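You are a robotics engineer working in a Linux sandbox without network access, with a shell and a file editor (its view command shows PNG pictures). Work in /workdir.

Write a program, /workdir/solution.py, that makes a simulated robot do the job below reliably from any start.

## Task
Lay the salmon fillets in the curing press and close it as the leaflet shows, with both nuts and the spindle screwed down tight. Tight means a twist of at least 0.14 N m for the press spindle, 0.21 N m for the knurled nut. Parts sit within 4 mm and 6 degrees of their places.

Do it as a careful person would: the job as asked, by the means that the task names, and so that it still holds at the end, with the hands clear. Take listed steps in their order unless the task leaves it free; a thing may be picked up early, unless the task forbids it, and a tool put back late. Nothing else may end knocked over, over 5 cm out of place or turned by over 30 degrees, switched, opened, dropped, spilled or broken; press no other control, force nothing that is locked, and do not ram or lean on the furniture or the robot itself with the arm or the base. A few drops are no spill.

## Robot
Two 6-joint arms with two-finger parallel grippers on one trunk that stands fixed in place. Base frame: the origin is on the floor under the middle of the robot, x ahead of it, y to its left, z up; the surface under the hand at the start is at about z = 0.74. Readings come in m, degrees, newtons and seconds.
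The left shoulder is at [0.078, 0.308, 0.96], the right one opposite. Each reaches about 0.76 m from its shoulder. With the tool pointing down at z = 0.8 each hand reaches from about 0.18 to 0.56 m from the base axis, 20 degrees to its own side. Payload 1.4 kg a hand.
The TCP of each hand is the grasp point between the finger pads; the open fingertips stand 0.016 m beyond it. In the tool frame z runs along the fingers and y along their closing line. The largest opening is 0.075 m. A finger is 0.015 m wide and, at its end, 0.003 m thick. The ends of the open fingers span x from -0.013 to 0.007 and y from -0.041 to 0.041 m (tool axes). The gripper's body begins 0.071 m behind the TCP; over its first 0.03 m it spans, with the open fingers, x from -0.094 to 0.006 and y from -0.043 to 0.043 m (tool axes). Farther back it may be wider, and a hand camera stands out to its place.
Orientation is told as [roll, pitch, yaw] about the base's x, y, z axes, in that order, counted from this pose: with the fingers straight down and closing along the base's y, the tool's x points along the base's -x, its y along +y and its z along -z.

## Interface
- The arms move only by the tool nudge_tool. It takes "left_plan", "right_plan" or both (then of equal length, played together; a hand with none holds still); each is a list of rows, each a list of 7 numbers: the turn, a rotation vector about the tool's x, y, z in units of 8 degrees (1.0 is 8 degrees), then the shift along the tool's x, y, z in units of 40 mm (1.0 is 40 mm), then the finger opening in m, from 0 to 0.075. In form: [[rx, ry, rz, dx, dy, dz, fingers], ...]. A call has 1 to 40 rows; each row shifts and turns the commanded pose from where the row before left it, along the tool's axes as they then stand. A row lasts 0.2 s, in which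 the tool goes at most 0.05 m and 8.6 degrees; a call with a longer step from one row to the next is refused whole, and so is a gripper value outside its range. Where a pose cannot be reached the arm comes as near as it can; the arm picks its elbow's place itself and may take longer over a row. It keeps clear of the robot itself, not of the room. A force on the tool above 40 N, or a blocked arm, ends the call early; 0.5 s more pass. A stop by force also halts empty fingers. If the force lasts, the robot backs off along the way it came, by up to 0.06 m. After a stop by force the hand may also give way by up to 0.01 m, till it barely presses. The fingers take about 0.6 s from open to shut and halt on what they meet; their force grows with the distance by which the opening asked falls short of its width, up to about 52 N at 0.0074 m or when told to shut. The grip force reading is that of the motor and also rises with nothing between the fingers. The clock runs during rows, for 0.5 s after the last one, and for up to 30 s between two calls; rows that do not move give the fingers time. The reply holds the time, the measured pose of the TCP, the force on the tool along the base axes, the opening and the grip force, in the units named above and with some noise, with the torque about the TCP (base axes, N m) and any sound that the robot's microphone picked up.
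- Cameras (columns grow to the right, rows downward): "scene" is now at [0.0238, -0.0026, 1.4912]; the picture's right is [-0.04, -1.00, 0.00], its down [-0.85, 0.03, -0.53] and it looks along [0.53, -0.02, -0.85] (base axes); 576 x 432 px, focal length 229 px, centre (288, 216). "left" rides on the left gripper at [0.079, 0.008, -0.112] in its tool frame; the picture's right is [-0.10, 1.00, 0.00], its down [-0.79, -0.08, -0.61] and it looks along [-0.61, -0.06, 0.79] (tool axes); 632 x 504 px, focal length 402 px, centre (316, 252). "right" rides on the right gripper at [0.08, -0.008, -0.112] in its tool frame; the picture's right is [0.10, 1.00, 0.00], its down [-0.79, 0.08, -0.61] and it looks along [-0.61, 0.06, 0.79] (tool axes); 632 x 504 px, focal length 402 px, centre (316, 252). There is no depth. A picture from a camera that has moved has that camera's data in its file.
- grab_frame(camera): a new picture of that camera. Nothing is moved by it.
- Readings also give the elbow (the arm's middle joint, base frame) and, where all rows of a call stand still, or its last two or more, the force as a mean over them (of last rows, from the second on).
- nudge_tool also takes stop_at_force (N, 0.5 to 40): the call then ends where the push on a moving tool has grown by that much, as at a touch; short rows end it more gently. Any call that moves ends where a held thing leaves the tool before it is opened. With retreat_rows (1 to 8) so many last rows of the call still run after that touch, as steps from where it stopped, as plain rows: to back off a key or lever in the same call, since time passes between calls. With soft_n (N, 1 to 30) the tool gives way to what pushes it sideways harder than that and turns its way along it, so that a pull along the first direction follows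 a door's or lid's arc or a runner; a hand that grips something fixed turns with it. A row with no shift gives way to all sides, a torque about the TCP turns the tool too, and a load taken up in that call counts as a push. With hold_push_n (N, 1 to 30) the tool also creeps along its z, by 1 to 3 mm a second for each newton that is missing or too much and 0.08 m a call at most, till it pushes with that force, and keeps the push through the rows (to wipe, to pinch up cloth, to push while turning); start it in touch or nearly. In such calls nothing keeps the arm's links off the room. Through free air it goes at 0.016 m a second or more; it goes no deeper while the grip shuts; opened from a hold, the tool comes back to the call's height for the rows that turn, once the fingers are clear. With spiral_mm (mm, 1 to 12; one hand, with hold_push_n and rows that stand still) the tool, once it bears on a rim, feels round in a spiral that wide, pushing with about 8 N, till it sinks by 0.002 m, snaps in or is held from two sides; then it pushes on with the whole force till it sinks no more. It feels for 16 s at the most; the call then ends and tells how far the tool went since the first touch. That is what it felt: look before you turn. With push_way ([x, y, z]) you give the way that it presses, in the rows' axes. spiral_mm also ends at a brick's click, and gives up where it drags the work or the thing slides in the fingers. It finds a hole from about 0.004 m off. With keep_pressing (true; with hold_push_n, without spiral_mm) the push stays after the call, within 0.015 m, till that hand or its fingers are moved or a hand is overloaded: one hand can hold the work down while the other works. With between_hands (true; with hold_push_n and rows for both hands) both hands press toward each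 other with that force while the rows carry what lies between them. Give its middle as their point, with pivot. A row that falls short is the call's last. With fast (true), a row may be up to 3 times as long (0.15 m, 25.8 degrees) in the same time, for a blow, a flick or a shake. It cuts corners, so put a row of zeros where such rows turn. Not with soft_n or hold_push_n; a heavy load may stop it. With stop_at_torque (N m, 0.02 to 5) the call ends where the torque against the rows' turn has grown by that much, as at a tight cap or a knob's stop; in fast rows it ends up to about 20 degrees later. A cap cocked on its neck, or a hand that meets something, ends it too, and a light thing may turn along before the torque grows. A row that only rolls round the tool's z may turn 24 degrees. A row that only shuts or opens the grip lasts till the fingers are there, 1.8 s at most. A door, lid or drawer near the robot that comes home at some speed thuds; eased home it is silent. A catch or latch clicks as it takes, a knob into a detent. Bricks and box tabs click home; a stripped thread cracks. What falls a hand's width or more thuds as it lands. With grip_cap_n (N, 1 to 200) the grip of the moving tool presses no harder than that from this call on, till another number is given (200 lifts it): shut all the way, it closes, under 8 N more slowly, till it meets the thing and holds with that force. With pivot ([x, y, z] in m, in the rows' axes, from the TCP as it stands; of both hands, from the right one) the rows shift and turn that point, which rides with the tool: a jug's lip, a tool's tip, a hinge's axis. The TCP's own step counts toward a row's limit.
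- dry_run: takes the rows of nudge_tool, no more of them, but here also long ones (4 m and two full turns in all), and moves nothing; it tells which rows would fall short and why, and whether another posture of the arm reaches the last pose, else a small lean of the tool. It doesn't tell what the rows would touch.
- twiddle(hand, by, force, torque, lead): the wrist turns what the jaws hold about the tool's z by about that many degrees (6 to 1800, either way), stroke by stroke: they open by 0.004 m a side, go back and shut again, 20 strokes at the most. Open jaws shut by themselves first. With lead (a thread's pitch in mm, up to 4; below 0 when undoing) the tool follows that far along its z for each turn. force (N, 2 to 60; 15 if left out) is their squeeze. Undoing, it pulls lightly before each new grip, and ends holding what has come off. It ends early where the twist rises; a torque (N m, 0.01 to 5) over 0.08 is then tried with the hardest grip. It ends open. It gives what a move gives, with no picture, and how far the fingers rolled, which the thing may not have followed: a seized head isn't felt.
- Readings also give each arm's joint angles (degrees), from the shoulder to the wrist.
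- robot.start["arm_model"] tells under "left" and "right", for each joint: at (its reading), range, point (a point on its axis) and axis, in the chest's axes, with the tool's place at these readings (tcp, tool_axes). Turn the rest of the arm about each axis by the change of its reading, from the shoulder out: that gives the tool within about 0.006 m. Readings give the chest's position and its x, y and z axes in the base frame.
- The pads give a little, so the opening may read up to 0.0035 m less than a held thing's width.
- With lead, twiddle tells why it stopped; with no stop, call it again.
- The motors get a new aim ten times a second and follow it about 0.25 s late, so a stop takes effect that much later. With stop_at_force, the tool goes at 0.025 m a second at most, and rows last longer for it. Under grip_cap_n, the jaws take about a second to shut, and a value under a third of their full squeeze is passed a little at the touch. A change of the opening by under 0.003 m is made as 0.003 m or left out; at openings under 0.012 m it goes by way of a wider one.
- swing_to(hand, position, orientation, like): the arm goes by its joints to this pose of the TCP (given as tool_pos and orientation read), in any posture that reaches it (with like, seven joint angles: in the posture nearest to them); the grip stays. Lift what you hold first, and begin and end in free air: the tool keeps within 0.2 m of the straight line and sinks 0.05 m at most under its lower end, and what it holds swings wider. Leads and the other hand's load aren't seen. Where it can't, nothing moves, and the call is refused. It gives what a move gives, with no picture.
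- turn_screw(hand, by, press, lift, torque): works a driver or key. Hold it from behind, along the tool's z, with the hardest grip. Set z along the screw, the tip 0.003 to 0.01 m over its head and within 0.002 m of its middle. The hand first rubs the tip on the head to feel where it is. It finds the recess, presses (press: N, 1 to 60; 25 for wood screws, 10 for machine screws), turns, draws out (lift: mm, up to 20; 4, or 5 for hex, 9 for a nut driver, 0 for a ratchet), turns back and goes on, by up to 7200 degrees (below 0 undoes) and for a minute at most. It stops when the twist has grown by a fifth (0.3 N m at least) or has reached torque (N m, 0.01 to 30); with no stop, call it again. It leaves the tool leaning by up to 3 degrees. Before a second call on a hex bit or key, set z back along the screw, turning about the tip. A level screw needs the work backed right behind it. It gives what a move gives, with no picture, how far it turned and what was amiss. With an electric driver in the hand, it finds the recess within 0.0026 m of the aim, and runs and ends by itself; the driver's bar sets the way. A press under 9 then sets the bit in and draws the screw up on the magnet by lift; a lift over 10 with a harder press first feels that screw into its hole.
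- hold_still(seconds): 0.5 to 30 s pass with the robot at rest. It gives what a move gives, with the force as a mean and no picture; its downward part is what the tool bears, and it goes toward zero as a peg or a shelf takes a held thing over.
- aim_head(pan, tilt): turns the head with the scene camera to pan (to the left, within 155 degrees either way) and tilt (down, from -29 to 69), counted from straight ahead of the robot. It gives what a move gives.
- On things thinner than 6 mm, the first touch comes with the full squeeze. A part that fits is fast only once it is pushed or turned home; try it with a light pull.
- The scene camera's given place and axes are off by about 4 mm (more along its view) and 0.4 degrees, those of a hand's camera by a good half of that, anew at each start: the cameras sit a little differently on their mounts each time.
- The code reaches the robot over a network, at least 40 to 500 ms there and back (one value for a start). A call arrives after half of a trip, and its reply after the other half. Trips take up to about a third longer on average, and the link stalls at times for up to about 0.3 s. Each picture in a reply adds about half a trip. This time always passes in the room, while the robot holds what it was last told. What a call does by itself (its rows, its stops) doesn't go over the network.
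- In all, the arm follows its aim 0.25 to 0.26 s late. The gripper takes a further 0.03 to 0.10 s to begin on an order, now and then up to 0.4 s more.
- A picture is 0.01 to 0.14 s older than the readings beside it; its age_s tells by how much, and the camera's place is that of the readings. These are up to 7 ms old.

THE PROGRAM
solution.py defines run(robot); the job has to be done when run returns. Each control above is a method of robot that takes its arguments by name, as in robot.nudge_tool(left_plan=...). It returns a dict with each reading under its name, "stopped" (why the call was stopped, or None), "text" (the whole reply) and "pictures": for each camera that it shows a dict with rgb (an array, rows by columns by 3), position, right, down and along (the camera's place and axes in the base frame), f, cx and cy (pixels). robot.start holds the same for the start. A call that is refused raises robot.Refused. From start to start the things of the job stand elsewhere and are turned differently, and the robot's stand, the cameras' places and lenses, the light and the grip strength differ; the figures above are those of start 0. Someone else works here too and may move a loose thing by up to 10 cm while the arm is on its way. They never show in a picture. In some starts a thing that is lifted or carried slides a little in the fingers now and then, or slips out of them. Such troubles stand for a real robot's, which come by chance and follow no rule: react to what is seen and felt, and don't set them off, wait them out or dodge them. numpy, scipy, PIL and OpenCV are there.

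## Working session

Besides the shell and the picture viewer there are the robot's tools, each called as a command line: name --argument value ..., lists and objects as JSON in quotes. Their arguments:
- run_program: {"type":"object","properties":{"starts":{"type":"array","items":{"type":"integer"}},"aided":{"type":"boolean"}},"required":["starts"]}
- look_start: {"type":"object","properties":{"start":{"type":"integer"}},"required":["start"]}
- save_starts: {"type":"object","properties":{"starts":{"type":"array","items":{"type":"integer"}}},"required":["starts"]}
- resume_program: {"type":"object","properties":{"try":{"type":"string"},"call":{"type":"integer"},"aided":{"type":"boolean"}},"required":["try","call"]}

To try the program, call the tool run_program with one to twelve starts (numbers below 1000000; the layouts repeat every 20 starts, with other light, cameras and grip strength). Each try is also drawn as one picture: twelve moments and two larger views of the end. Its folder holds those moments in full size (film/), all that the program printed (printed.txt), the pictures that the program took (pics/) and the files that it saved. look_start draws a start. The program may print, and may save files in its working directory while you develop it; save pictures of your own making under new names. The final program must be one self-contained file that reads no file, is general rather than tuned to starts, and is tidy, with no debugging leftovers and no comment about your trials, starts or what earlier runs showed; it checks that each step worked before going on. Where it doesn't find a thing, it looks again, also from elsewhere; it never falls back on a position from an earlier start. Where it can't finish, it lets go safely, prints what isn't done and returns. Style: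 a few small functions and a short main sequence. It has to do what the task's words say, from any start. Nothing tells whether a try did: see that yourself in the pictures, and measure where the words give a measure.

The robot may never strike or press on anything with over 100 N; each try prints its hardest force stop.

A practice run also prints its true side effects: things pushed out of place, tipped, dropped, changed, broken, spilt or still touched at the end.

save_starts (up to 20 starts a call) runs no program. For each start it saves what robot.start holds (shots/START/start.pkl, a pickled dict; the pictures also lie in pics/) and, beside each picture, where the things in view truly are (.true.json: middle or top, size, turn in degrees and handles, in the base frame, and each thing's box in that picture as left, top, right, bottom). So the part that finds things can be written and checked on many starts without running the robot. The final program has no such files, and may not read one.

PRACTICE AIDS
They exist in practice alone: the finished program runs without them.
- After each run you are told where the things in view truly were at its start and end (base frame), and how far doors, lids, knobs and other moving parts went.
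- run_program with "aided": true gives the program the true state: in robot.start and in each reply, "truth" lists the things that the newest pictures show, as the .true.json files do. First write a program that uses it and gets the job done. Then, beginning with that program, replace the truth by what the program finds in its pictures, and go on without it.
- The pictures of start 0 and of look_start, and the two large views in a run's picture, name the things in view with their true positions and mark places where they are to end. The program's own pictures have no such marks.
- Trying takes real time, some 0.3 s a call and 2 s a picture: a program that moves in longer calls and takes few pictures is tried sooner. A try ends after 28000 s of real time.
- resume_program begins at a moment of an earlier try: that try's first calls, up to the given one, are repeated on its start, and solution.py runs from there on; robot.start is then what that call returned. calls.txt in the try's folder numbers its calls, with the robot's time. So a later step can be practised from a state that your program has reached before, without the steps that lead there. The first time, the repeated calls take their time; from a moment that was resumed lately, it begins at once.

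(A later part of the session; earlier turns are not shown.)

View /workdir/pics/a.png

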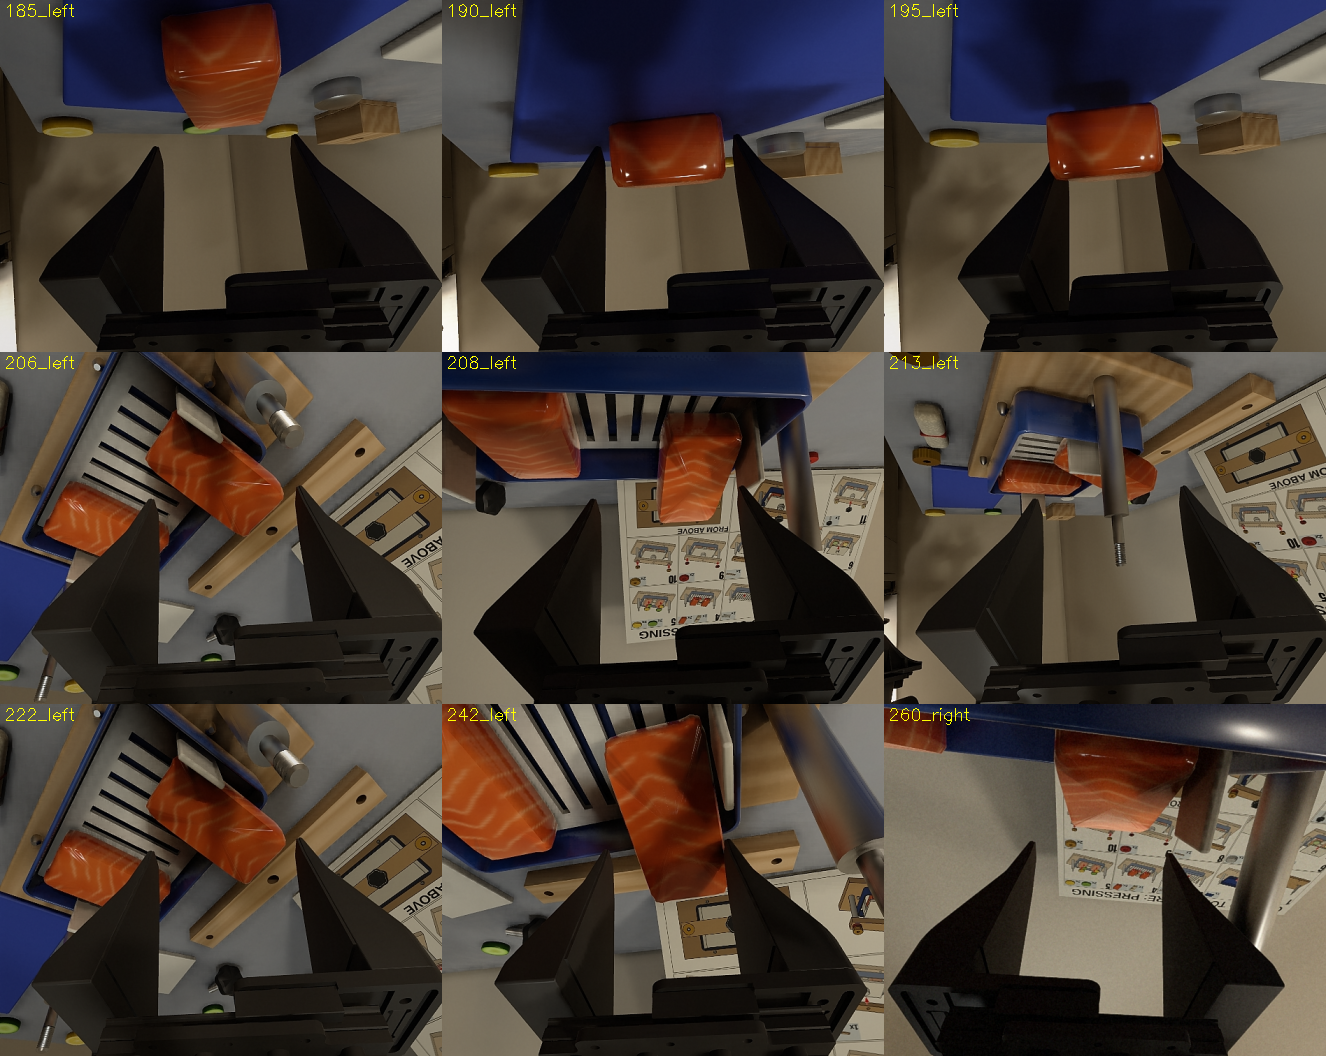

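```bash
cd /workdir && cat src/h_skill.py src/i_screw.py
```

```text
# ---------------------------------------------------------------- taking and putting

# How much wider than a part the fingers may open to let it go. They snap open and would kick the neighbours
# of a fillet or the sachet, and from the rack the hand springs aside.
LEEWAY = collections.defaultdict(lambda: (.003, .005, .009, .014), {FILLET: (.001,), SACHET: (.002,), RACK: (.003, .009, .014, .022)})
CROSS = np.array([[1, 0, 0], [-1, 0, 0], [0, 1, 0], [0, -1, 0]])
FINGERTIPS = [0, 0, .01] + .025 * CROSS
DITHER = [(0, 0), (0, 0), (.001, 0), (-.0005, .0009), (-.0005, -.0009), (-.0015, 0), (.0008, .0013), (.0008, -.0013)]


def confirm(cell, arm, thing):
    """Looks whether the thing still lies where it was. Gives how well it fits."""
    before = thing.pose
    share = cell.look(arm, thing).get(thing, 1)
    if share < .45 and not thing.carrier:
        cell.world.forget(thing)
        thing.fallen = True
        raise Trouble(f'the {thing.kind.name} is not where it was')
    if thing.kind.distance(apply(inv(before) @ thing.pose, thing.kind.skin)).max() > .008:
        raise Trouble(f'the {thing.kind.name} has moved')
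    return share


def inspect(cell, thing):
    """Takes a close look at a thing, with the hand that is there already or else the one on its side."""
    arm = cell.out if norm(cell.out.tool[:3, 3] - thing.pose[:3, 3]) < .2 else cell.arms[int(thing.pose[1, 3] < cell.base.pose[1, 3])]
    cell.park(arm.other)
    cell.out = arm
    cell.watch(arm, thing)
    return confirm(cell, arm, thing)


def approach(cell, arm, thing, tool, opening, stops=(0,)):
    """Brings the tool down to a pose that counts from the thing, with a look and a trim at some heights over it."""
    cell.go(arm, above(arm, thing.pose @ tool, HOVER), opening)
    confirm(cell, arm, thing)
    arm.trim(above(arm, thing.pose @ tool, HOVER), FINGERTIPS, .0022)
    for height in stops:
        q = arm.joints(thing.pose @ tool)
        if q is None or Space(cell.world, arm, thing).clearances(q, opening).min() < 0:
            raise Trouble(f'there is no room at the {thing.kind.name}')
        arm.glide(above(arm, thing.pose @ tool, height), .008)
        confirm(cell, arm, thing)
        arm.trim(above(arm, thing.pose @ tool, height), FINGERTIPS, .0015)


def rise(arm, height=HOVER):
    arm.follow(climb(arm, arm.tool, arm.tool[2, 3] + height) or [arm.q], .01)


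def take(cell, thing, grip):
    arm, narrow = grip.arm, grip.opening < grip.width + grip.slant + .01
    approach(cell, arm, thing, grip.tool, grip.opening, (grip.depth + .005, 0) if narrow else (0,))
    arm.shut(grip_cap_n=SOFT.get(thing.kind, 200))
    if not grip.fits(arm.width):
        arm.let_go(grip.opening)
        rise(arm)
        cell.world.unsettle(thing, 6, 10)
        raise Trouble(f'the fingers have missed the {thing.kind.name}')
    cell.world.attach(thing, arm, grip.site)
    arm.load, arm.grip, arm.origin = thing, grip, arm.tool
    rise(arm, HOVER + .015 * (thing.kind is SPINDLE))
    check_hold(cell, arm)


def check_hold(cell, arm, witness=False):
    """Measures how the load sits in the hand; the other hand may watch too."""
    thing = arm.load
    cell.world.unsettle(thing, .3, 1.5)
    shares = [cell.look(eye).get(thing) for eye in (arm, arm.other)[:1 + witness]]
    if not arm.grip.fits(arm.width) or max([share for share in shares if share is not None], default=1) < .45:
        raise Trouble(f'the {thing.kind.name} is not in the hand as it should be')


def align(cell, arm, goal, within):
    """Brings the load to a pose, which is reckoned anew after each look."""
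    thing = arm.load
    for _ in range(3):
        check_hold(cell, arm, True)
        tool, corners = goal() @ inv(thing.place), apply(thing.place, CROSS * np.maximum(thing.kind.box[1], .02))
        miss = norm(arm.miss(tool, corners), axis=1).max()
        arm.trim(tool, corners, within)
        if miss < within + .002:
            return


def release(cell, arm, z=None):
    """Opens as far as there is room and leaves the load to rest, at the height z if that is known."""
    thing, space = arm.load, Space(cell.world, arm)
    pose, arm.load = thing.pose, None
    if z is None:
        cell.world.lay(thing, pose, 2, 3)
    else:
        cell.world.hand_over(thing, None, level(pose, z), spread((1.2, 1.2, .6), (.6, .6, 1.5)))
    gap = max(gap for gap in LEEWAY[thing.kind] if gap < .004 or space.clearances(arm.q, arm.grip.width + gap).min() > .7)
    arm.let_go(max(arm.grip.width + gap, arm.width + .0028))
    rise(arm)


def feel(cell, arm, goal, mouth, aside, depth):
    """Lines the load up over the goal and lets a point of it sink that much deeper, with a small wiggle."""
    thing = arm.load
    arm.glide(shift(z=.005) @ goal() @ inv(thing.place), .004)
    align(cell, arm, lambda: shift(*aside, .005) @ goal(), .0014)
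    way = apply(goal(), mouth) - apply(thing.pose, mouth) + [*aside, 0]
    wiggle = [depth * np.array([.05 * i * np.cos(i), .05 * i * np.sin(i), -.3 - .07 * i]) for i in range(9)]
    arm.creep(apply(thing.place, mouth), way + [(0, 0, .002), (0, 0, 0), *wiggle, (0, 0, -depth)])
    cell.world.unsettle(cell.base, .7, .7)
    check_hold(cell, arm, True)


def peck(cell, arm, goal, mouth):
    """Lets a point of the load find into its fit, which it enters with the load at the goal.
    While it still rides high, the hand tries again a little aside."""
    for aside in DITHER:
        feel(cell, arm, goal, mouth, aside, .006)
        if (apply(arm.load.pose, mouth) - apply(goal(), mouth))[2] < -.002:
            return
    raise Trouble(f'the {arm.load.kind.name} does not go on')


def sink(cell, arm, seat):
    """Lowers the load to just over its seat. Gives how high any of it has stayed."""
    thing = arm.load
    arm.glide(seat(.0025) @ inv(thing.place), .005, True)
    check_hold(cell, arm, True)
    return (apply(inv(seat(0)) @ thing.pose, thing.kind.skin) - thing.kind.skin)[:, 2].max()


def lower(cell, arm, seat, entry):
    """Lowers the load into a loose fit; where it rides on the rim, it is lifted and lined up anew."""
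    thing = arm.load
    for _ in range(3):
        arm.glide(seat(entry + .006) @ inv(thing.place), .006)
        align(cell, arm, lambda: seat(entry + .006), .0013)
        if sink(cell, arm, seat) < .009:
            corners = apply(thing.place, CROSS * np.maximum(thing.kind.box[1], .02))
            arm.touching = (thing.pose - seat(0))[2, 3] < .001
            return arm.trim(seat(.0018) @ inv(thing.place), corners, .0016, .5)
    raise Trouble(f'the {thing.kind.name} does not go down')


def thread(cell, arm, seat, entry):
    """Works the load into a close fit, the beam with one end after the other, and slides it down."""
    kind = arm.load.kind
    far = STUD_X / 1000 * (1 if arm.grip.tool[0, 3] < 0 else -1)
    for _ in range(3):
        for x in (far, -far) if kind is BEAM else (0,):
            peck(cell, arm, lambda: seat(entry) @ shift(x) @ spin('y', 2.2 * np.sign(x)) @ shift(-x), [x, 0, 0])
        if any(sink(cell, arm, seat) < least for least in (.009, .009, max(.009, entry - .007))):
            return
    raise Trouble(f'the {kind.name} does not go down')


def put(cell, arm, task):
    """Lowers the load to its seat while the other hand watches."""
    thing, turn = arm.load, arm.grip.final @ inv(arm.grip.tool)

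    def seat(z):
        return shift(z=z) @ task.goal() @ turn
    cell.go(arm, seat(task.hover) @ inv(thing.place))
    check_hold(cell, arm)
    ahead = [arm.joints(seat(0) @ spin('z', turn) @ inv(thing.place)) for turn in (0, -30, -60)[:3 if thing.kind is NUT else 1]]
    arm.ahead = [q for q in ahead if q is not None]
    cell.watch(arm.other, thing)
    arm.ahead = []
    align(cell, arm, lambda: seat(task.hover), .0025)
    q = arm.joints(seat(.002) @ inv(thing.place))
    if q is None or Space(cell.world, arm).clearances(q, arm.grip.width).min() < .3:
        raise Trouble(f'the {thing.kind.name} has shifted in the hand')
    if thing.kind is NUT:
        start_thread(cell, arm, seat)
        return release(cell, arm, thing.pose[2, 3])
    (thread if thing.kind in FITTED else lower)(cell, arm, seat, task.entry)
    release(cell, arm, seat(0)[2, 3])
    if thing.kind not in LAID:
        cell.look(arm.other)


def put_back(cell, arm):
    """Leaves the load where it was taken, to be sought anew. It goes down the way that it came up."""
    thing = arm.load
    for height in (HOVER, .1, .2, .3):
        with contextlib.suppress(Trouble):
            cell.go(arm, above(arm, arm.origin, height))
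            break
    else:
        raise Trouble(f'the {arm.name} arm has no clear way')
    arm.follow((climb(arm, arm.origin, arm.tool[2, 3]) or [arm.q])[::-1], .01)
    with contextlib.suppress(Trouble):
        arm.glide(shift(z=.002) @ arm.origin, .006, True)
    release(cell, arm)
    cell.world.unsettle(thing, 6, 10)


def set_down(cell, arm, task):
    """Lays the load on a free part of the table, or failing that back where it was taken."""
    thing = arm.load
    try:
        check_hold(cell, arm)
        spot = free_spot(cell.world, arm, task)
        cell.go(arm, above(arm, spot @ inv(thing.place), .02))
        check_hold(cell, arm)
        arm.glide(spot @ inv(thing.place), .006, True)
    except Trouble:
        if not still_held(cell, arm):
            raise
        return put_back(cell, arm)
    release(cell, arm)


def draw(cell, thing):
    """Draws a thing that cannot be gripped closer with the closed fingertips."""
    arm, catch, path, end = choose_pull(cell.world, cell.arms, thing)
    tool = inv(thing.pose) @ catch
    thing.catches.append(path[0])
    approach(cell, arm, thing, tool, 0, (.004,))
    down = shift(z=-.006 if thing.kind is BEAM else -.004) @ thing.pose @ tool
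    arm.follow(arm.line(*(shift(*move) @ down for move in path - path[0])), .007, True)
    rise(arm)
    cell.world.lay(thing, end, 10, 10)
    cell.world.forget(thing)
    cell.world.find(arm.view(), thing, end[:3, 3])


def still_held(cell, arm):
    """Feels whether the load is there after a trouble; a lost one is forgotten."""
    arm.shut()
    if not arm.holding:
        thing, arm.load = arm.load, None
        thing.fallen = True
        cell.world.lay(thing, level(thing.pose, TABLE), 10, 10)
        cell.world.forget(thing)
    return arm.holding


def empty_hands(cell, task):
    """Gets both hands empty after a trouble. A load that has reached its place stays there."""
    for arm in cell.arms:
        if arm.load and still_held(cell, arm):
            cell.look(arm)
            if task.met_by(arm.load):
                release(cell, arm, arm.load.pose[2, 3])
            else:
                set_down(cell, arm, task)


# ---------------------------------------------------------------- screwing

# A thread's travel and pitch, and the squeeze with which it is turned.
THREADS = {NUT: (.0068, .00125, 28), SPINDLE: (.0205, .004, 17)}
# The twist that the joints' friction may add to a reading.
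FRICTION = .16


def swing(arm, axis, tool, start, end, touch):
    """Swings the hand about a vertical axis. Gives whether the pads have slipped on the way."""
    path = [arm.joints(axis @ spin('z', a) @ tool) for a in np.linspace(start, end, 2 + int(abs(end - start) / 4))]
    try:
        arm.follow([q for q in path if q is not None] or [arm.q], .03, touch, 2 if touch else 3, 6 if touch else 8)
    except Trouble as trouble:
        if arm.load or 'left the tool' not in str(trouble):
            raise
        return True


def start_thread(cell, arm, seat):
    """Sets a nut on its stud and turns it on, until it withstands a light pull."""
    thing = arm.load
    for aside in DITHER:
        feel(cell, arm, lambda: seat(0), [0, 0, 0], aside, .004)
        axis = level(thing.pose, thing.pose[2, 3])
        swing(arm, shift(z=-.002) @ axis, inv(axis) @ arm.tool, 0, -55, True)
        arm.creep(thing.place[:3, 3], [(0, 0, .005)])
        cell.world.unsettle(cell.base, 1, 1)
        check_hold(cell, arm, True)
        if (thing.pose - seat(0))[2, 3] < .0015:
            return arm.creep(thing.place[:3, 3], [(0, 0, -.001)])
    raise Trouble(f'the {thing.kind.name} does not catch its thread')


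def widest_sweep(world, arms, thing, axis, travel):
    """The grip that can swing farthest round a screw, now and once that has sunk: the grip and its two end angles."""
    _, site, width, depth, _ = SITES[thing.kind][0]
    best = (0, None)
    for arm, tilt in itertools.product(arms, range(0, 61, 10)):
        space, tool = Space(world, arm, thing), site @ grip_at(depth, tilt, 0)

        def clear(T):
            q = arm.joints(T)
            return strain(q) < 1.5 and space.clearances(q, width + .014).min() > 1.2
        good = [all(clear(shift(.003, 0, z) @ axis @ spin('z', a) @ tool) for z in (.015, -travel)) for a in range(0, 360, 10)]
        runs = [list(run) for ok, run in itertools.groupby(range(-360, 360, 10), lambda a: good[a // 10]) if ok]
        for run in runs:
            if (worth := min(run[-1] - run[0], 200) - tilt / 3) > best[0]:
                best = worth, (Grip(0, arm, site, tool, width, depth, opening=width + .014), run[-1], run[0])
    if best[1] is None:
        raise Trouble(f'the {thing.kind.name} cannot be turned')
    return best[1]


def stroke(arm, axis, grip, angles, squeeze, limit):
    """Grips a screw, swings on through the angles until the twist passes the limit or the pads slip,
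    lets go and swings back. Gives the twist that was felt last and the angle turned."""
    arm.jaws(0, grip_cap_n=squeeze)
    try:
        if not grip.fits(arm.width):
            raise Trouble('the fingers have missed the screw')
        for a, b in zip(angles, angles[1:]):
            slipped = swing(arm, axis, grip.tool, a, b, True)
            felt = (arm.torque + np.cross((arm.tool - axis)[:3, 3], arm.force))[2]
            if slipped or felt > limit:
                break
    finally:
        arm.let_go(grip.opening)
    b += wrap(heading((inv(axis) @ arm.tool @ inv(grip.tool))[:3, 0]) - b)
    swing(arm, axis, grip.tool, b, angles[0], False)
    return felt, angles[0] - b


def tighten(cell, task):
    """Turns a screw down. The squeeze sets the twist at which the pads slip on it,
    so it is tight when it has stopped sinking and that twist is felt."""
    thing, world = task.thing, cell.world
    travel, pitch, squeeze = THREADS[thing.kind]

    def axis():
        return shift(z=(thing.pose - task.goal())[2, 3]) @ task.goal()

    def height():
        world.belief.widen(thing, spread((0, 0, 1), (0, 0, 10)))
        world.unsettle(cell.base, .5, .5)
        cell.look(arm)
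        return (thing.pose - task.goal())[2, 3]
    grip, start, end = widest_sweep(world, cell.arms, thing, axis(), max(0, travel + (axis() - task.goal())[2, 3]))
    arm, limit, firm = grip.arm, task.torque + FRICTION, 0
    approach(cell, arm, thing, inv(thing.pose) @ axis() @ spin('z', start) @ grip.tool, grip.opening)
    z = height()
    for _ in range(8 + round(2 * travel / pitch * 360 / (start - end))):
        arm.trim(axis() @ spin('z', start) @ grip.tool, FINGERTIPS, .0018)
        near = z + travel < pitch * (start - end) / 360 + .001
        felt, turned = stroke(arm, axis(), grip, np.linspace(start, end, 2 + near * (start - end) // 40), squeeze, limit)
        thing.place = thing.place @ spin('z', -turned * (felt < limit))
        before, z = z, height()
        still = z < -travel / 2 and before - z < .0003 + .3 * pitch * turned / 360
        firm = firm + (felt > limit) if still else 0
        if firm == 2:
            return rise(arm)
        squeeze *= 1.1 if still and felt < limit else 1
    raise Trouble(f'the {thing.kind.name} does not get tight')
```

```bash
cd /workdir && sed -n 40,273p src/a_geom.py
```

```text
def spin(axis, degrees):
    T = np.eye(4)
    i, j = {'x': (1, 2), 'y': (2, 0), 'z': (0, 1)}[axis]
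    T[i, i] = T[j, j] = np.cos(np.radians(degrees))
    T[j, i] = np.sin(np.radians(degrees))
    T[i, j] = -T[j, i]
    return T


def twist(x):
    """The pose for a shift x[:3] and a rotation vector x[3:] in radians."""
    return frame(cv2.Rodrigues(np.array(x[3:], float))[0], x[:3])


def untwist(T):
    return np.r_[T[:3, 3], Rotation.from_matrix(T[:3, :3]).as_rotvec()]


def adjoint(T):
    R = T[:3, :3]
    return np.block([[R, np.cross(T[:3, 3], R.T).T], [0 * R, R]])


def apply(T, points):
    return np.asarray(points) @ T[:3, :3].T + T[:3, 3]


def heading(v):
    return np.degrees(np.arctan2(v[1], v[0]))


def wrap(degrees, period=360):
    return (degrees + period / 2) % period - period / 2


def lean(T):
    return np.degrees(np.arccos(np.clip(T[2, 2], -1, 1)))


def sideways(T):
    return abs(T[2, 2]) < .7


def bearing(T):
    return heading(T[:3, 2 if sideways(T) else 0])


def level(T, z):
    """T set flat at the height z."""
    return shift(T[0, 3], T[1, 3], z) @ spin('z', heading(T[:3, 0]))


def between(A, B, steps):
    """Even steps from A, left out, to B."""
    x = untwist(inv(A) @ B)
    return [A @ twist(x * i / steps) for i in range(1, steps + 1)]


def hand_pose(p, azimuth, tilt, roll=0.):
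    """The tool at p, leaning from straight down by tilt toward the azimuth, and rolled about itself."""
    return shift(*p) @ spin('z', azimuth) @ spin('y', -tilt) @ spin('z', roll) @ DOWNWARD


def spread(mm, degrees):
    """Standard deviations of a pose."""
    return np.r_[np.ones(3) * mm / 1000, np.radians(np.ones(3) * degrees)]


# ---------------------------------------------------------------- models of the parts

Piece = collections.namedtuple('Piece', 'size marks rounding')


def slab(a, b, z0, z1, marks, r=0., x=0., y=0., rounding=0.):
    """An a by b prism with corners rounded by r and rims by the rounding. Its marks: s solid, t top rim,
    b bottom rim, v sides, h rim of a hole, u of one underneath, o only the outline shows, k six lobes."""
    return Piece(np.array([x, y, a / 2, b / 2, r, z0, z1]) / 1000, marks, rounding / 1000)


def drum(d, z0, z1, marks, x=0., rounding=0., y=0.):
    return slab(d, d, z0, z1, marks, d / 2, x, y, rounding)


def contour(x, y, a, b, r):
    arc = np.linspace(0, np.pi / 2, 8 if r else 1)
    corners = np.array([[1, 1], [-1, 1], [-1, -1], [1, -1]]) * [a - r, b - r] + [x, y]
    points = np.vstack([c + r * np.c_[np.cos(arc + k * np.pi / 2), np.sin(arc + k * np.pi / 2)]
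                        for k, c in enumerate(corners)])
    return points[norm(points - np.roll(points, 1, 0), axis=1) > 1e-6]


def edges_of(size, marks, radius):
    """Rows of point, direction, the two faces' normals, whether it shows only as an outline, and its radius."""
    x, y, a, b, r, z0, z1 = size
    ring = contour(x, y, a - radius, b - radius, r - radius)
    if 'k' in marks:
        angles = np.radians(np.arange(0, 360, 7.5))[:, None]
        ring = np.c_[np.cos(angles), np.sin(angles)] * (a - radius + .0014 * np.cos(6 * angles))
    z0, z1 = z0 + radius, z1 - radius
    sides = np.roll(ring, -1, 0) - ring
    normals = np.c_[sides[:, 1], -sides[:, 0], 0 * sides[:, 0]] / norm(sides, axis=1)[:, None]
    lines = []
    for p, side, n, before in zip(ring, sides, normals, np.roll(normals, 1, 0)):
        if 't' in marks or 'h' in marks:
            lines.append((np.r_[p, z1], np.r_[side, 0], UP, UP if 'h' in marks else n, 'o' in marks))
        if 'b' in marks or 'u' in marks:
            lines.append((np.r_[p, z0], np.r_[side, 0], -UP, -UP if 'u' in marks else n, 'o' in marks))
        if 'v' in marks:
            lines.append((np.r_[p, z0], UP * (z1 - z0), before, n, r > 0))
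    return [np.r_[p + d * (i + .5) / count, d / norm(d), n1, n2, smooth, radius]
            for p, d, n1, n2, smooth in lines for count in [max(1, round(norm(d) / .002))] for i in range(count)]


def faces_of(size):
    """The planes that bound a solid, with a sphere round it."""
    x, y, a, b, r, z0, z1 = size
    angles = np.arange(0, 2 * np.pi, np.pi / (10 if r else 2))
    n = np.c_[np.cos(angles), np.sin(angles), 0 * angles]
    offsets = n[:, :2] @ [x, y] + abs(n[:, :2]) @ [a - r, b - r] + r
    return (np.vstack([n, UP, -UP]), np.r_[offsets, z1, -z0],
            np.array([x, y, (z0 + z1) / 2]), norm([a, b, (z1 - z0) / 2]))


def skin_of(size, step):
    """Points on a solid's top, bottom and sides."""
    x, y, a, b, r, z0, z1 = size
    axes = [np.linspace(lo, hi, 2 + int((hi - lo) / step)) for lo, hi in ((-a, a), (-b, b), (z0, z1))]
    points = np.array(list(itertools.product(*axes)))
    points = points[(abs(points[:, 0]) == a) | (abs(points[:, 1]) == b) | np.isin(points[:, 2], (z0, z1))]
    core = np.clip(points[:, :2], [r - a, r - b], [a - r, b - r])
    out = points[:, :2] - core
    points[:, :2] = core + out * np.minimum(1, r / (norm(out, axis=1, keepdims=True) + 1e-9)) + [x, y]
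    return points


class Kind:
    """A sort of part: its colour, its model and how rough that is (mm), the turn after which it looks the
    same (0 if round), the ways in which it is laid on the table, and those in which a fall may leave it."""

    def __init__(self, name, colour, pieces, period=180, rough=.15, rests=(np.eye(4),), tumbles=()):
        self.name, self.colour, self.period, self.rough = name, colour, period, rough
        self.rests, self.tumbles = rests, tumbles
        self.body, self.bears = pieces[0].size, pieces[0].size[2] > .04
        self.edges = np.array([row for piece in pieces for row in edges_of(*piece)])
        self.solids = np.array([piece.size for piece in pieces if 's' in piece.marks])
        self.faces = [faces_of(size) for size in self.solids]
        self.radius = max(norm(centre) + r for _, _, centre, r in self.faces)
        self.skin = np.vstack([skin_of(size, max(.01, self.radius / 15)) for size in self.solids])
        x, y, a, b, r, z0, z1 = self.body
        self.core = np.random.default_rng(0).permutation(
            skin_of((x, y, .9 * a, .9 * b, .9 * r, (z0 + z1) / 2, (z0 + z1) / 2), a / 4))[:80]
        self.box = (self.skin.max(0) + self.skin.min(0)) / 2, np.ptp(self.skin, axis=0) / 2

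    def stances(self, fallen):
        """The poses in which it may lie at a spot."""
        step = np.clip(.7 / self.radius, 4, 15)
        return [spin('z', turn) @ rest for rest in self.rests + self.tumbles * fallen
                for turn in np.arange(0, 360 if sideways(rest) else self.period or 1, step)
                if self is not LEAFLET or abs(wrap(turn)) < 15]

    def rest_like(self, T):
        """The way to lie that is most like the pose T."""
        rest = min(self.rests + self.tumbles, key=lambda rest: abs(lean(rest) - lean(T)))
        return rest @ spin('z', (180 - heading(T[2])) * sideways(rest))

    def distance(self, points):
        """Signed distance of points in the part's frame from the part."""
        x, y, a, b, r, z0, z1 = self.solids.T[:, :, None]
        dx, dy = abs(points[:, 0] - x) - a + r, abs(points[:, 1] - y) - b + r
        flat = np.hypot(np.maximum(dx, 0), np.maximum(dy, 0)) + np.minimum(np.maximum(dx, dy), 0) - r
        dz = np.maximum(points[:, 2] - z1, z0 - points[:, 2])
        return (np.hypot(np.maximum(flat, 0), np.maximum(dz, 0)) + np.minimum(np.maximum(flat, dz), 0)).min(0)

    def hides(self, eye, points):
        """Which points the part hides from the eye, all in the part's frame."""
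        hidden = np.zeros(len(points), bool)
        length = norm(points - eye, axis=1)
        rays = (points - eye) / length[:, None]
        for normals, offsets, centre, radius in self.faces:
            k = np.flatnonzero(norm(centre - eye) ** 2 - (rays @ (centre - eye)) ** 2 < radius ** 2)
            slope = rays[k] @ normals.T + 1e-12
            t = (offsets - .0003 - normals @ eye) / slope
            enter, leave = np.where(slope < 0, t, 0).max(1), np.where(slope > 0, t, 9).min(1)
            hidden[k] |= enter < np.minimum(leave, length[k] - .0005)
        return hidden


def on_rim(diameter, height):
    return shift(-height / 2000, 0, diameter / 2000) @ spin('y', 90)


def on_head(height):
    return shift(z=height / 1000) @ spin('y', 180)


ENDS = (-1, 1)
STUD_X = 118
BASE = Kind('press base', 'wood', [
    slab(280, 150, 3.6, 24, 'stbv', 2.4, rounding=2.4),
    *(drum(17.9, 24, 128.2, 'stbv', s * STUD_X) for s in ENDS),
    *(drum(7.7, 128.2, 163, 'sv', s * STUD_X) for s in ENDS),
    *(drum(7.3, 24, 28, 'sbv', s * x, y=y) for s in ENDS for x, y in ((97.4, 0), (60, 64.5), (60, -64.5)))])
DISH = Kind('curing dish', 'blue', [
    slab(184, 118, 5, 35.5, 'tv', 10), slab(180, 113.2, 0, 35.6, 'h', 8.3), slab(180, 114, 0, 4, 's', 9),
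    *(slab(176, 2.4, 2, 35.5, 's', y=s * 57.5) for s in ENDS),
    *(slab(2.4, 110, 2, 35.5, 's', x=s * 90.5) for s in ENDS)], rough=.6)
RACK = Kind('drain rack', 'white', [
    slab(172.2, 106.3, 0, 8.3, 'st'), *(slab(5, 79.4, 0, 8.3, 'h', x=16 * i) for i in range(-4, 5)),
    *(slab(3, 32, 8.3, 58, 'stv', x=s * 84) for s in ENDS)])
SACHET = Kind('juniper sachet', 'linen', [
    slab(70, 22.3, -.3, 18.3, 'stbvo', 7.8, rounding=7.8), slab(2.2, 23, 0, 18.5, 't')], rough=.4)
FILLET = Kind('salmon fillet', 'salmon', [
    slab(93, 47.2, 0, 26.8, 'stvo', 7.9, rounding=2.8), slab(94, 48.3, .9, 26, 'bo', 8.2, rounding=1.6)], rough=.7)
LEMON = Kind('lemon slice', 'yellow', [drum(41.7, .3, 9.7, 'stbv')], 0, .25)
CUCUMBER = Kind('cucumber slice', 'green', [drum(40.9, .3, 9.8, 'stbv')], 0, .25)
PLATE = Kind('press plate', 'white', [slab(156, 103.8, .6, 7.4, 'stbv'), drum(27, 7.4, 25.9, 'stbv')])
CAP = Kind('thrust cap', 'steel', [drum(37.3, .2, 14.1, 'stbv'), drum(31.6, .2, 8.4, 'u')], 0,
           tumbles=(on_rim(37.3, 14), on_head(14.1)))
BEAM = Kind('press beam', 'wood', [
    slab(272, 38.1, .4, 20, 'stbv'), drum(12.5, 0, 20, 'h'), *(drum(9, 0, 20, 'h', s * STUD_X) for s in ENDS)])
COLLAR = Kind('collar', 'red', [drum(27.7, 1, 8.9, 'stbv'), drum(8.8, 0, 8.9, 'hu')], 0, .25, tumbles=(on_rim(27.7, 9),))
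NUT = Kind('knurled nut', 'brass', [
    drum(29.6, 5.1, 16.1, 'stbv'), drum(17.8, 0, 5.1, 'sbv'), drum(8.1, 0, 16.1, 'h'), drum(8.8, 0, 16.1, 'u')],
    0, tumbles=(on_rim(29.6, 21), on_head(16.1)))
LYING = shift(-.06, 0, .0058) @ spin('y', 74)
SPINDLE = Kind('press spindle', 'black', [
    drum(44.9, 59.3, 74, 'stbvok', rounding=2.3), drum(22, 50.1, 59.3, 'sbvo'), drum(11.5, -1, 50.1, 'sbvo', rounding=1.8)],
    60, .4, (LYING, np.eye(4)), (on_head(74),))
BLOCK = Kind('spindle block', 'wood', [slab(60, 60, 0, 33.8, 'stbv'), drum(13.3, 0, 33.8, 'h')], 90, .3)
BOARD = Kind('cutting board', 'blue salmon yellow green', [slab(260, 125, 0, 8, 'st', 3)], rough=1.2)
LEAFLET = Kind('leaflet', 'white', [slab(297, 420, -4, 0, 'st', x=148.5)], 360, 6, (shift(z=.004) @ spin('y', -60),))
# Soft parts are squeezed no harder than this (N). Fitted parts go on or into another with little play, laid ones lie free.
SOFT = {FILLET: 5, LEMON: 1.5, CUCUMBER: 2, SACHET: 4}
FITTED, LAID = (CAP, BEAM, COLLAR, NUT, SPINDLE), (RACK, PLATE, *SOFT)
```

```bash
cd /workdir && for s in 204 208 210; do echo $s; ls runs/043_start$s/pics | grep png | sed 's/.png//; s/_left/l/; s/_right/r/; s/_scene/S/' | sort -n | tr '\n' ' ' | tail -c 1100; echo; done
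```

```text
204
72r 374r 375l 377r 378l 383r 384l 393r 397r 400r 403r 409r 413r 415r 416l 418r 419l 423r 424l 427r 428l 435r 437r 440r 442r 446r 448r 452r 456r 461r 463r 464l 466r 467l 470r 471l 479r 483r 485r 490r 494r 498r 500r 501l 503r 504l 511r 512l 514r 515l 519l 522r 524r 527l 531r 534r 539r 541r 543r 546r 551r 556S 558r 560r 563r 569r 573r 575r 576l 578r 579l 584r 585l 588r 589l 591r 592l 595r 596l 598r 599l 602r 603l 606r 607l 609r 610l 612r 613l 615r 616l 620l 623r 627l 629l 631l 635l 638l 640l 641r 644l 645r 647l 648l 652l 659l 661l 664l 672l 675l 677l 678r 680l 681r 685l 686l 691l 697l 700r 703r 708r 711r 713r 714l 717r 718l 722r 723l 726r 727l 731l 734r 737l 739l 743l 749l 751l 753l 754r 756l 757r 759l 760r 762l 763r 766l 767r 771r 774l 777r 781r 783r 787r 790r 792r 793l 798r 799l 803r 804l 809r 810l 813r 814l 816r 817l 819r 820l 823r 824l 827r 828l 835r 838l 842l 844l 848l 851l 854l 855r 857l 858r 861l 862r 865l 866r 869l 870r 877l 880r 883r 886r 892r 900r 907r 915r 921r 927r 934r 941r 947r 953r 962r 972r 981r 989r 999r 1008r 1019r 1028r 1032l 1036l 1043l 1048l 1054l 1058l 1064l 1067l 
208
269r 273r 277r 279r 282r 287r 291r 293r 294l 296r 297l 300r 301l 307r 311r 313r 316r 321r 325r 327r 328l 330r 331l 335r 336l 344r 347r 349r 351r 356r 360r 362r 363l 366r 367l 370r 371l 380r 384r 386r 388r 392r 397r 399r 400l 402r 403l 406r 407l 415r 417r 419r 421r 425r 427r 429r 434r 438r 442r 445r 446l 449r 450l 452r 453l 460r 464r 466r 469r 473r 478r 482r 485r 489r 492r 494r 495l 497r 498l 500r 501l 503r 504l 509l 512r 514r 517l 521l 524l 530l 532l 534l 536l 541l 545l 547l 548r 550l 551r 554l 555r 558l 559r 561l 562r 565l 566r 569l 570r 572l 573r 575l 576r 580r 583l 586l 588l 591l 599l 603l 605l 606r 609l 610r 614l 615r 618l 619r 621l 622r 625l 626r 628l 629r 633r 636l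 640l 642l 645l 652l 655l 657l 658r 660l 661r 663l 664r 666l 667r 671r 674l 678r 680r 683r 687r 690r 692r 693l 696r 697l 700r 701l 704r 705l 713r 716r 719l 723r 725r 731r 734r 736r 737l 740r 741l 744r 745l 749r 750l 757r 759S 761r 764r 766r 768r 770r 772r 774r 776r 778r 780r 782r 784r 786r 788r 790r 792r 795r 797r 799r 801r 803r 805r 807r 809r 811r 813r 815r 817r 819r 821r 823r 825r 827r 829r 831r 833r 836r 838r 840r 
210
5l 998r 1001l 1004r 1007l 1010r 1013l 1016r 1018S 1020l 1023r 1026l 1029r 1032l 1035r 1038l 1041r 1044l 1047r 1049S 1051l 1054r 1057l 1060r 1063l 1066r 1069l 1072r 1075l 1078r 1080S 1082l 1085r 1088l 1091r 1094l 1097r 1100l 1103r 1106l 1109r 1111S 1113l 1116r 1119l 1122r 1125l 1128r 1131l 1134r 1137l 1140r 1142S 1144l 1147r 1150l 1153r 1156l 1159r 1162l 1165r 1168l 1171r 1173S 1175l 1178r 1181l 1184r 1187l 1190r 1193l 1196r 1199l 1202r 1204S 1206l 1209r 1212l 1215r 1218l 1221r 1224l 1227r 1230l 1233r 1235S 1237l 1240r 1243l 1246r 1249l 1252r 1255l 1258r 1261l 1264r 1266S 1268l 1271r 1274l 1277r 1280l 1283r 1286l 1289r 1292l 1295r 1297S 1299l 1302r 1305l 1308r 1311l 1314r 1317l 1320r 1323l 1326r 1328S 1330l 1333r 1336l 1339r 1342l 1345r 1348l 1351r 1354l 1357r 1359S 1361l 1364r 1367l 1370r 1373l 1376r 1379l 1382r 1385l 1388r 1390S 1392l 1395r 1398l 1401r 1404l 1407r 1410l 1413r 1416l 1419r 1421S 1423l 1426r 1429l 1432r 1435l 1438r 1441l 1444r 1447l 1450r 1452S 1454l 1457r 1460l 1463r 1466l 1469r 1472l 1475r 1478l 1481r 1483S 1485l 1488r 1491l 1494r 1497l 1500r 1503l 1506r 1509l 1512r 
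```

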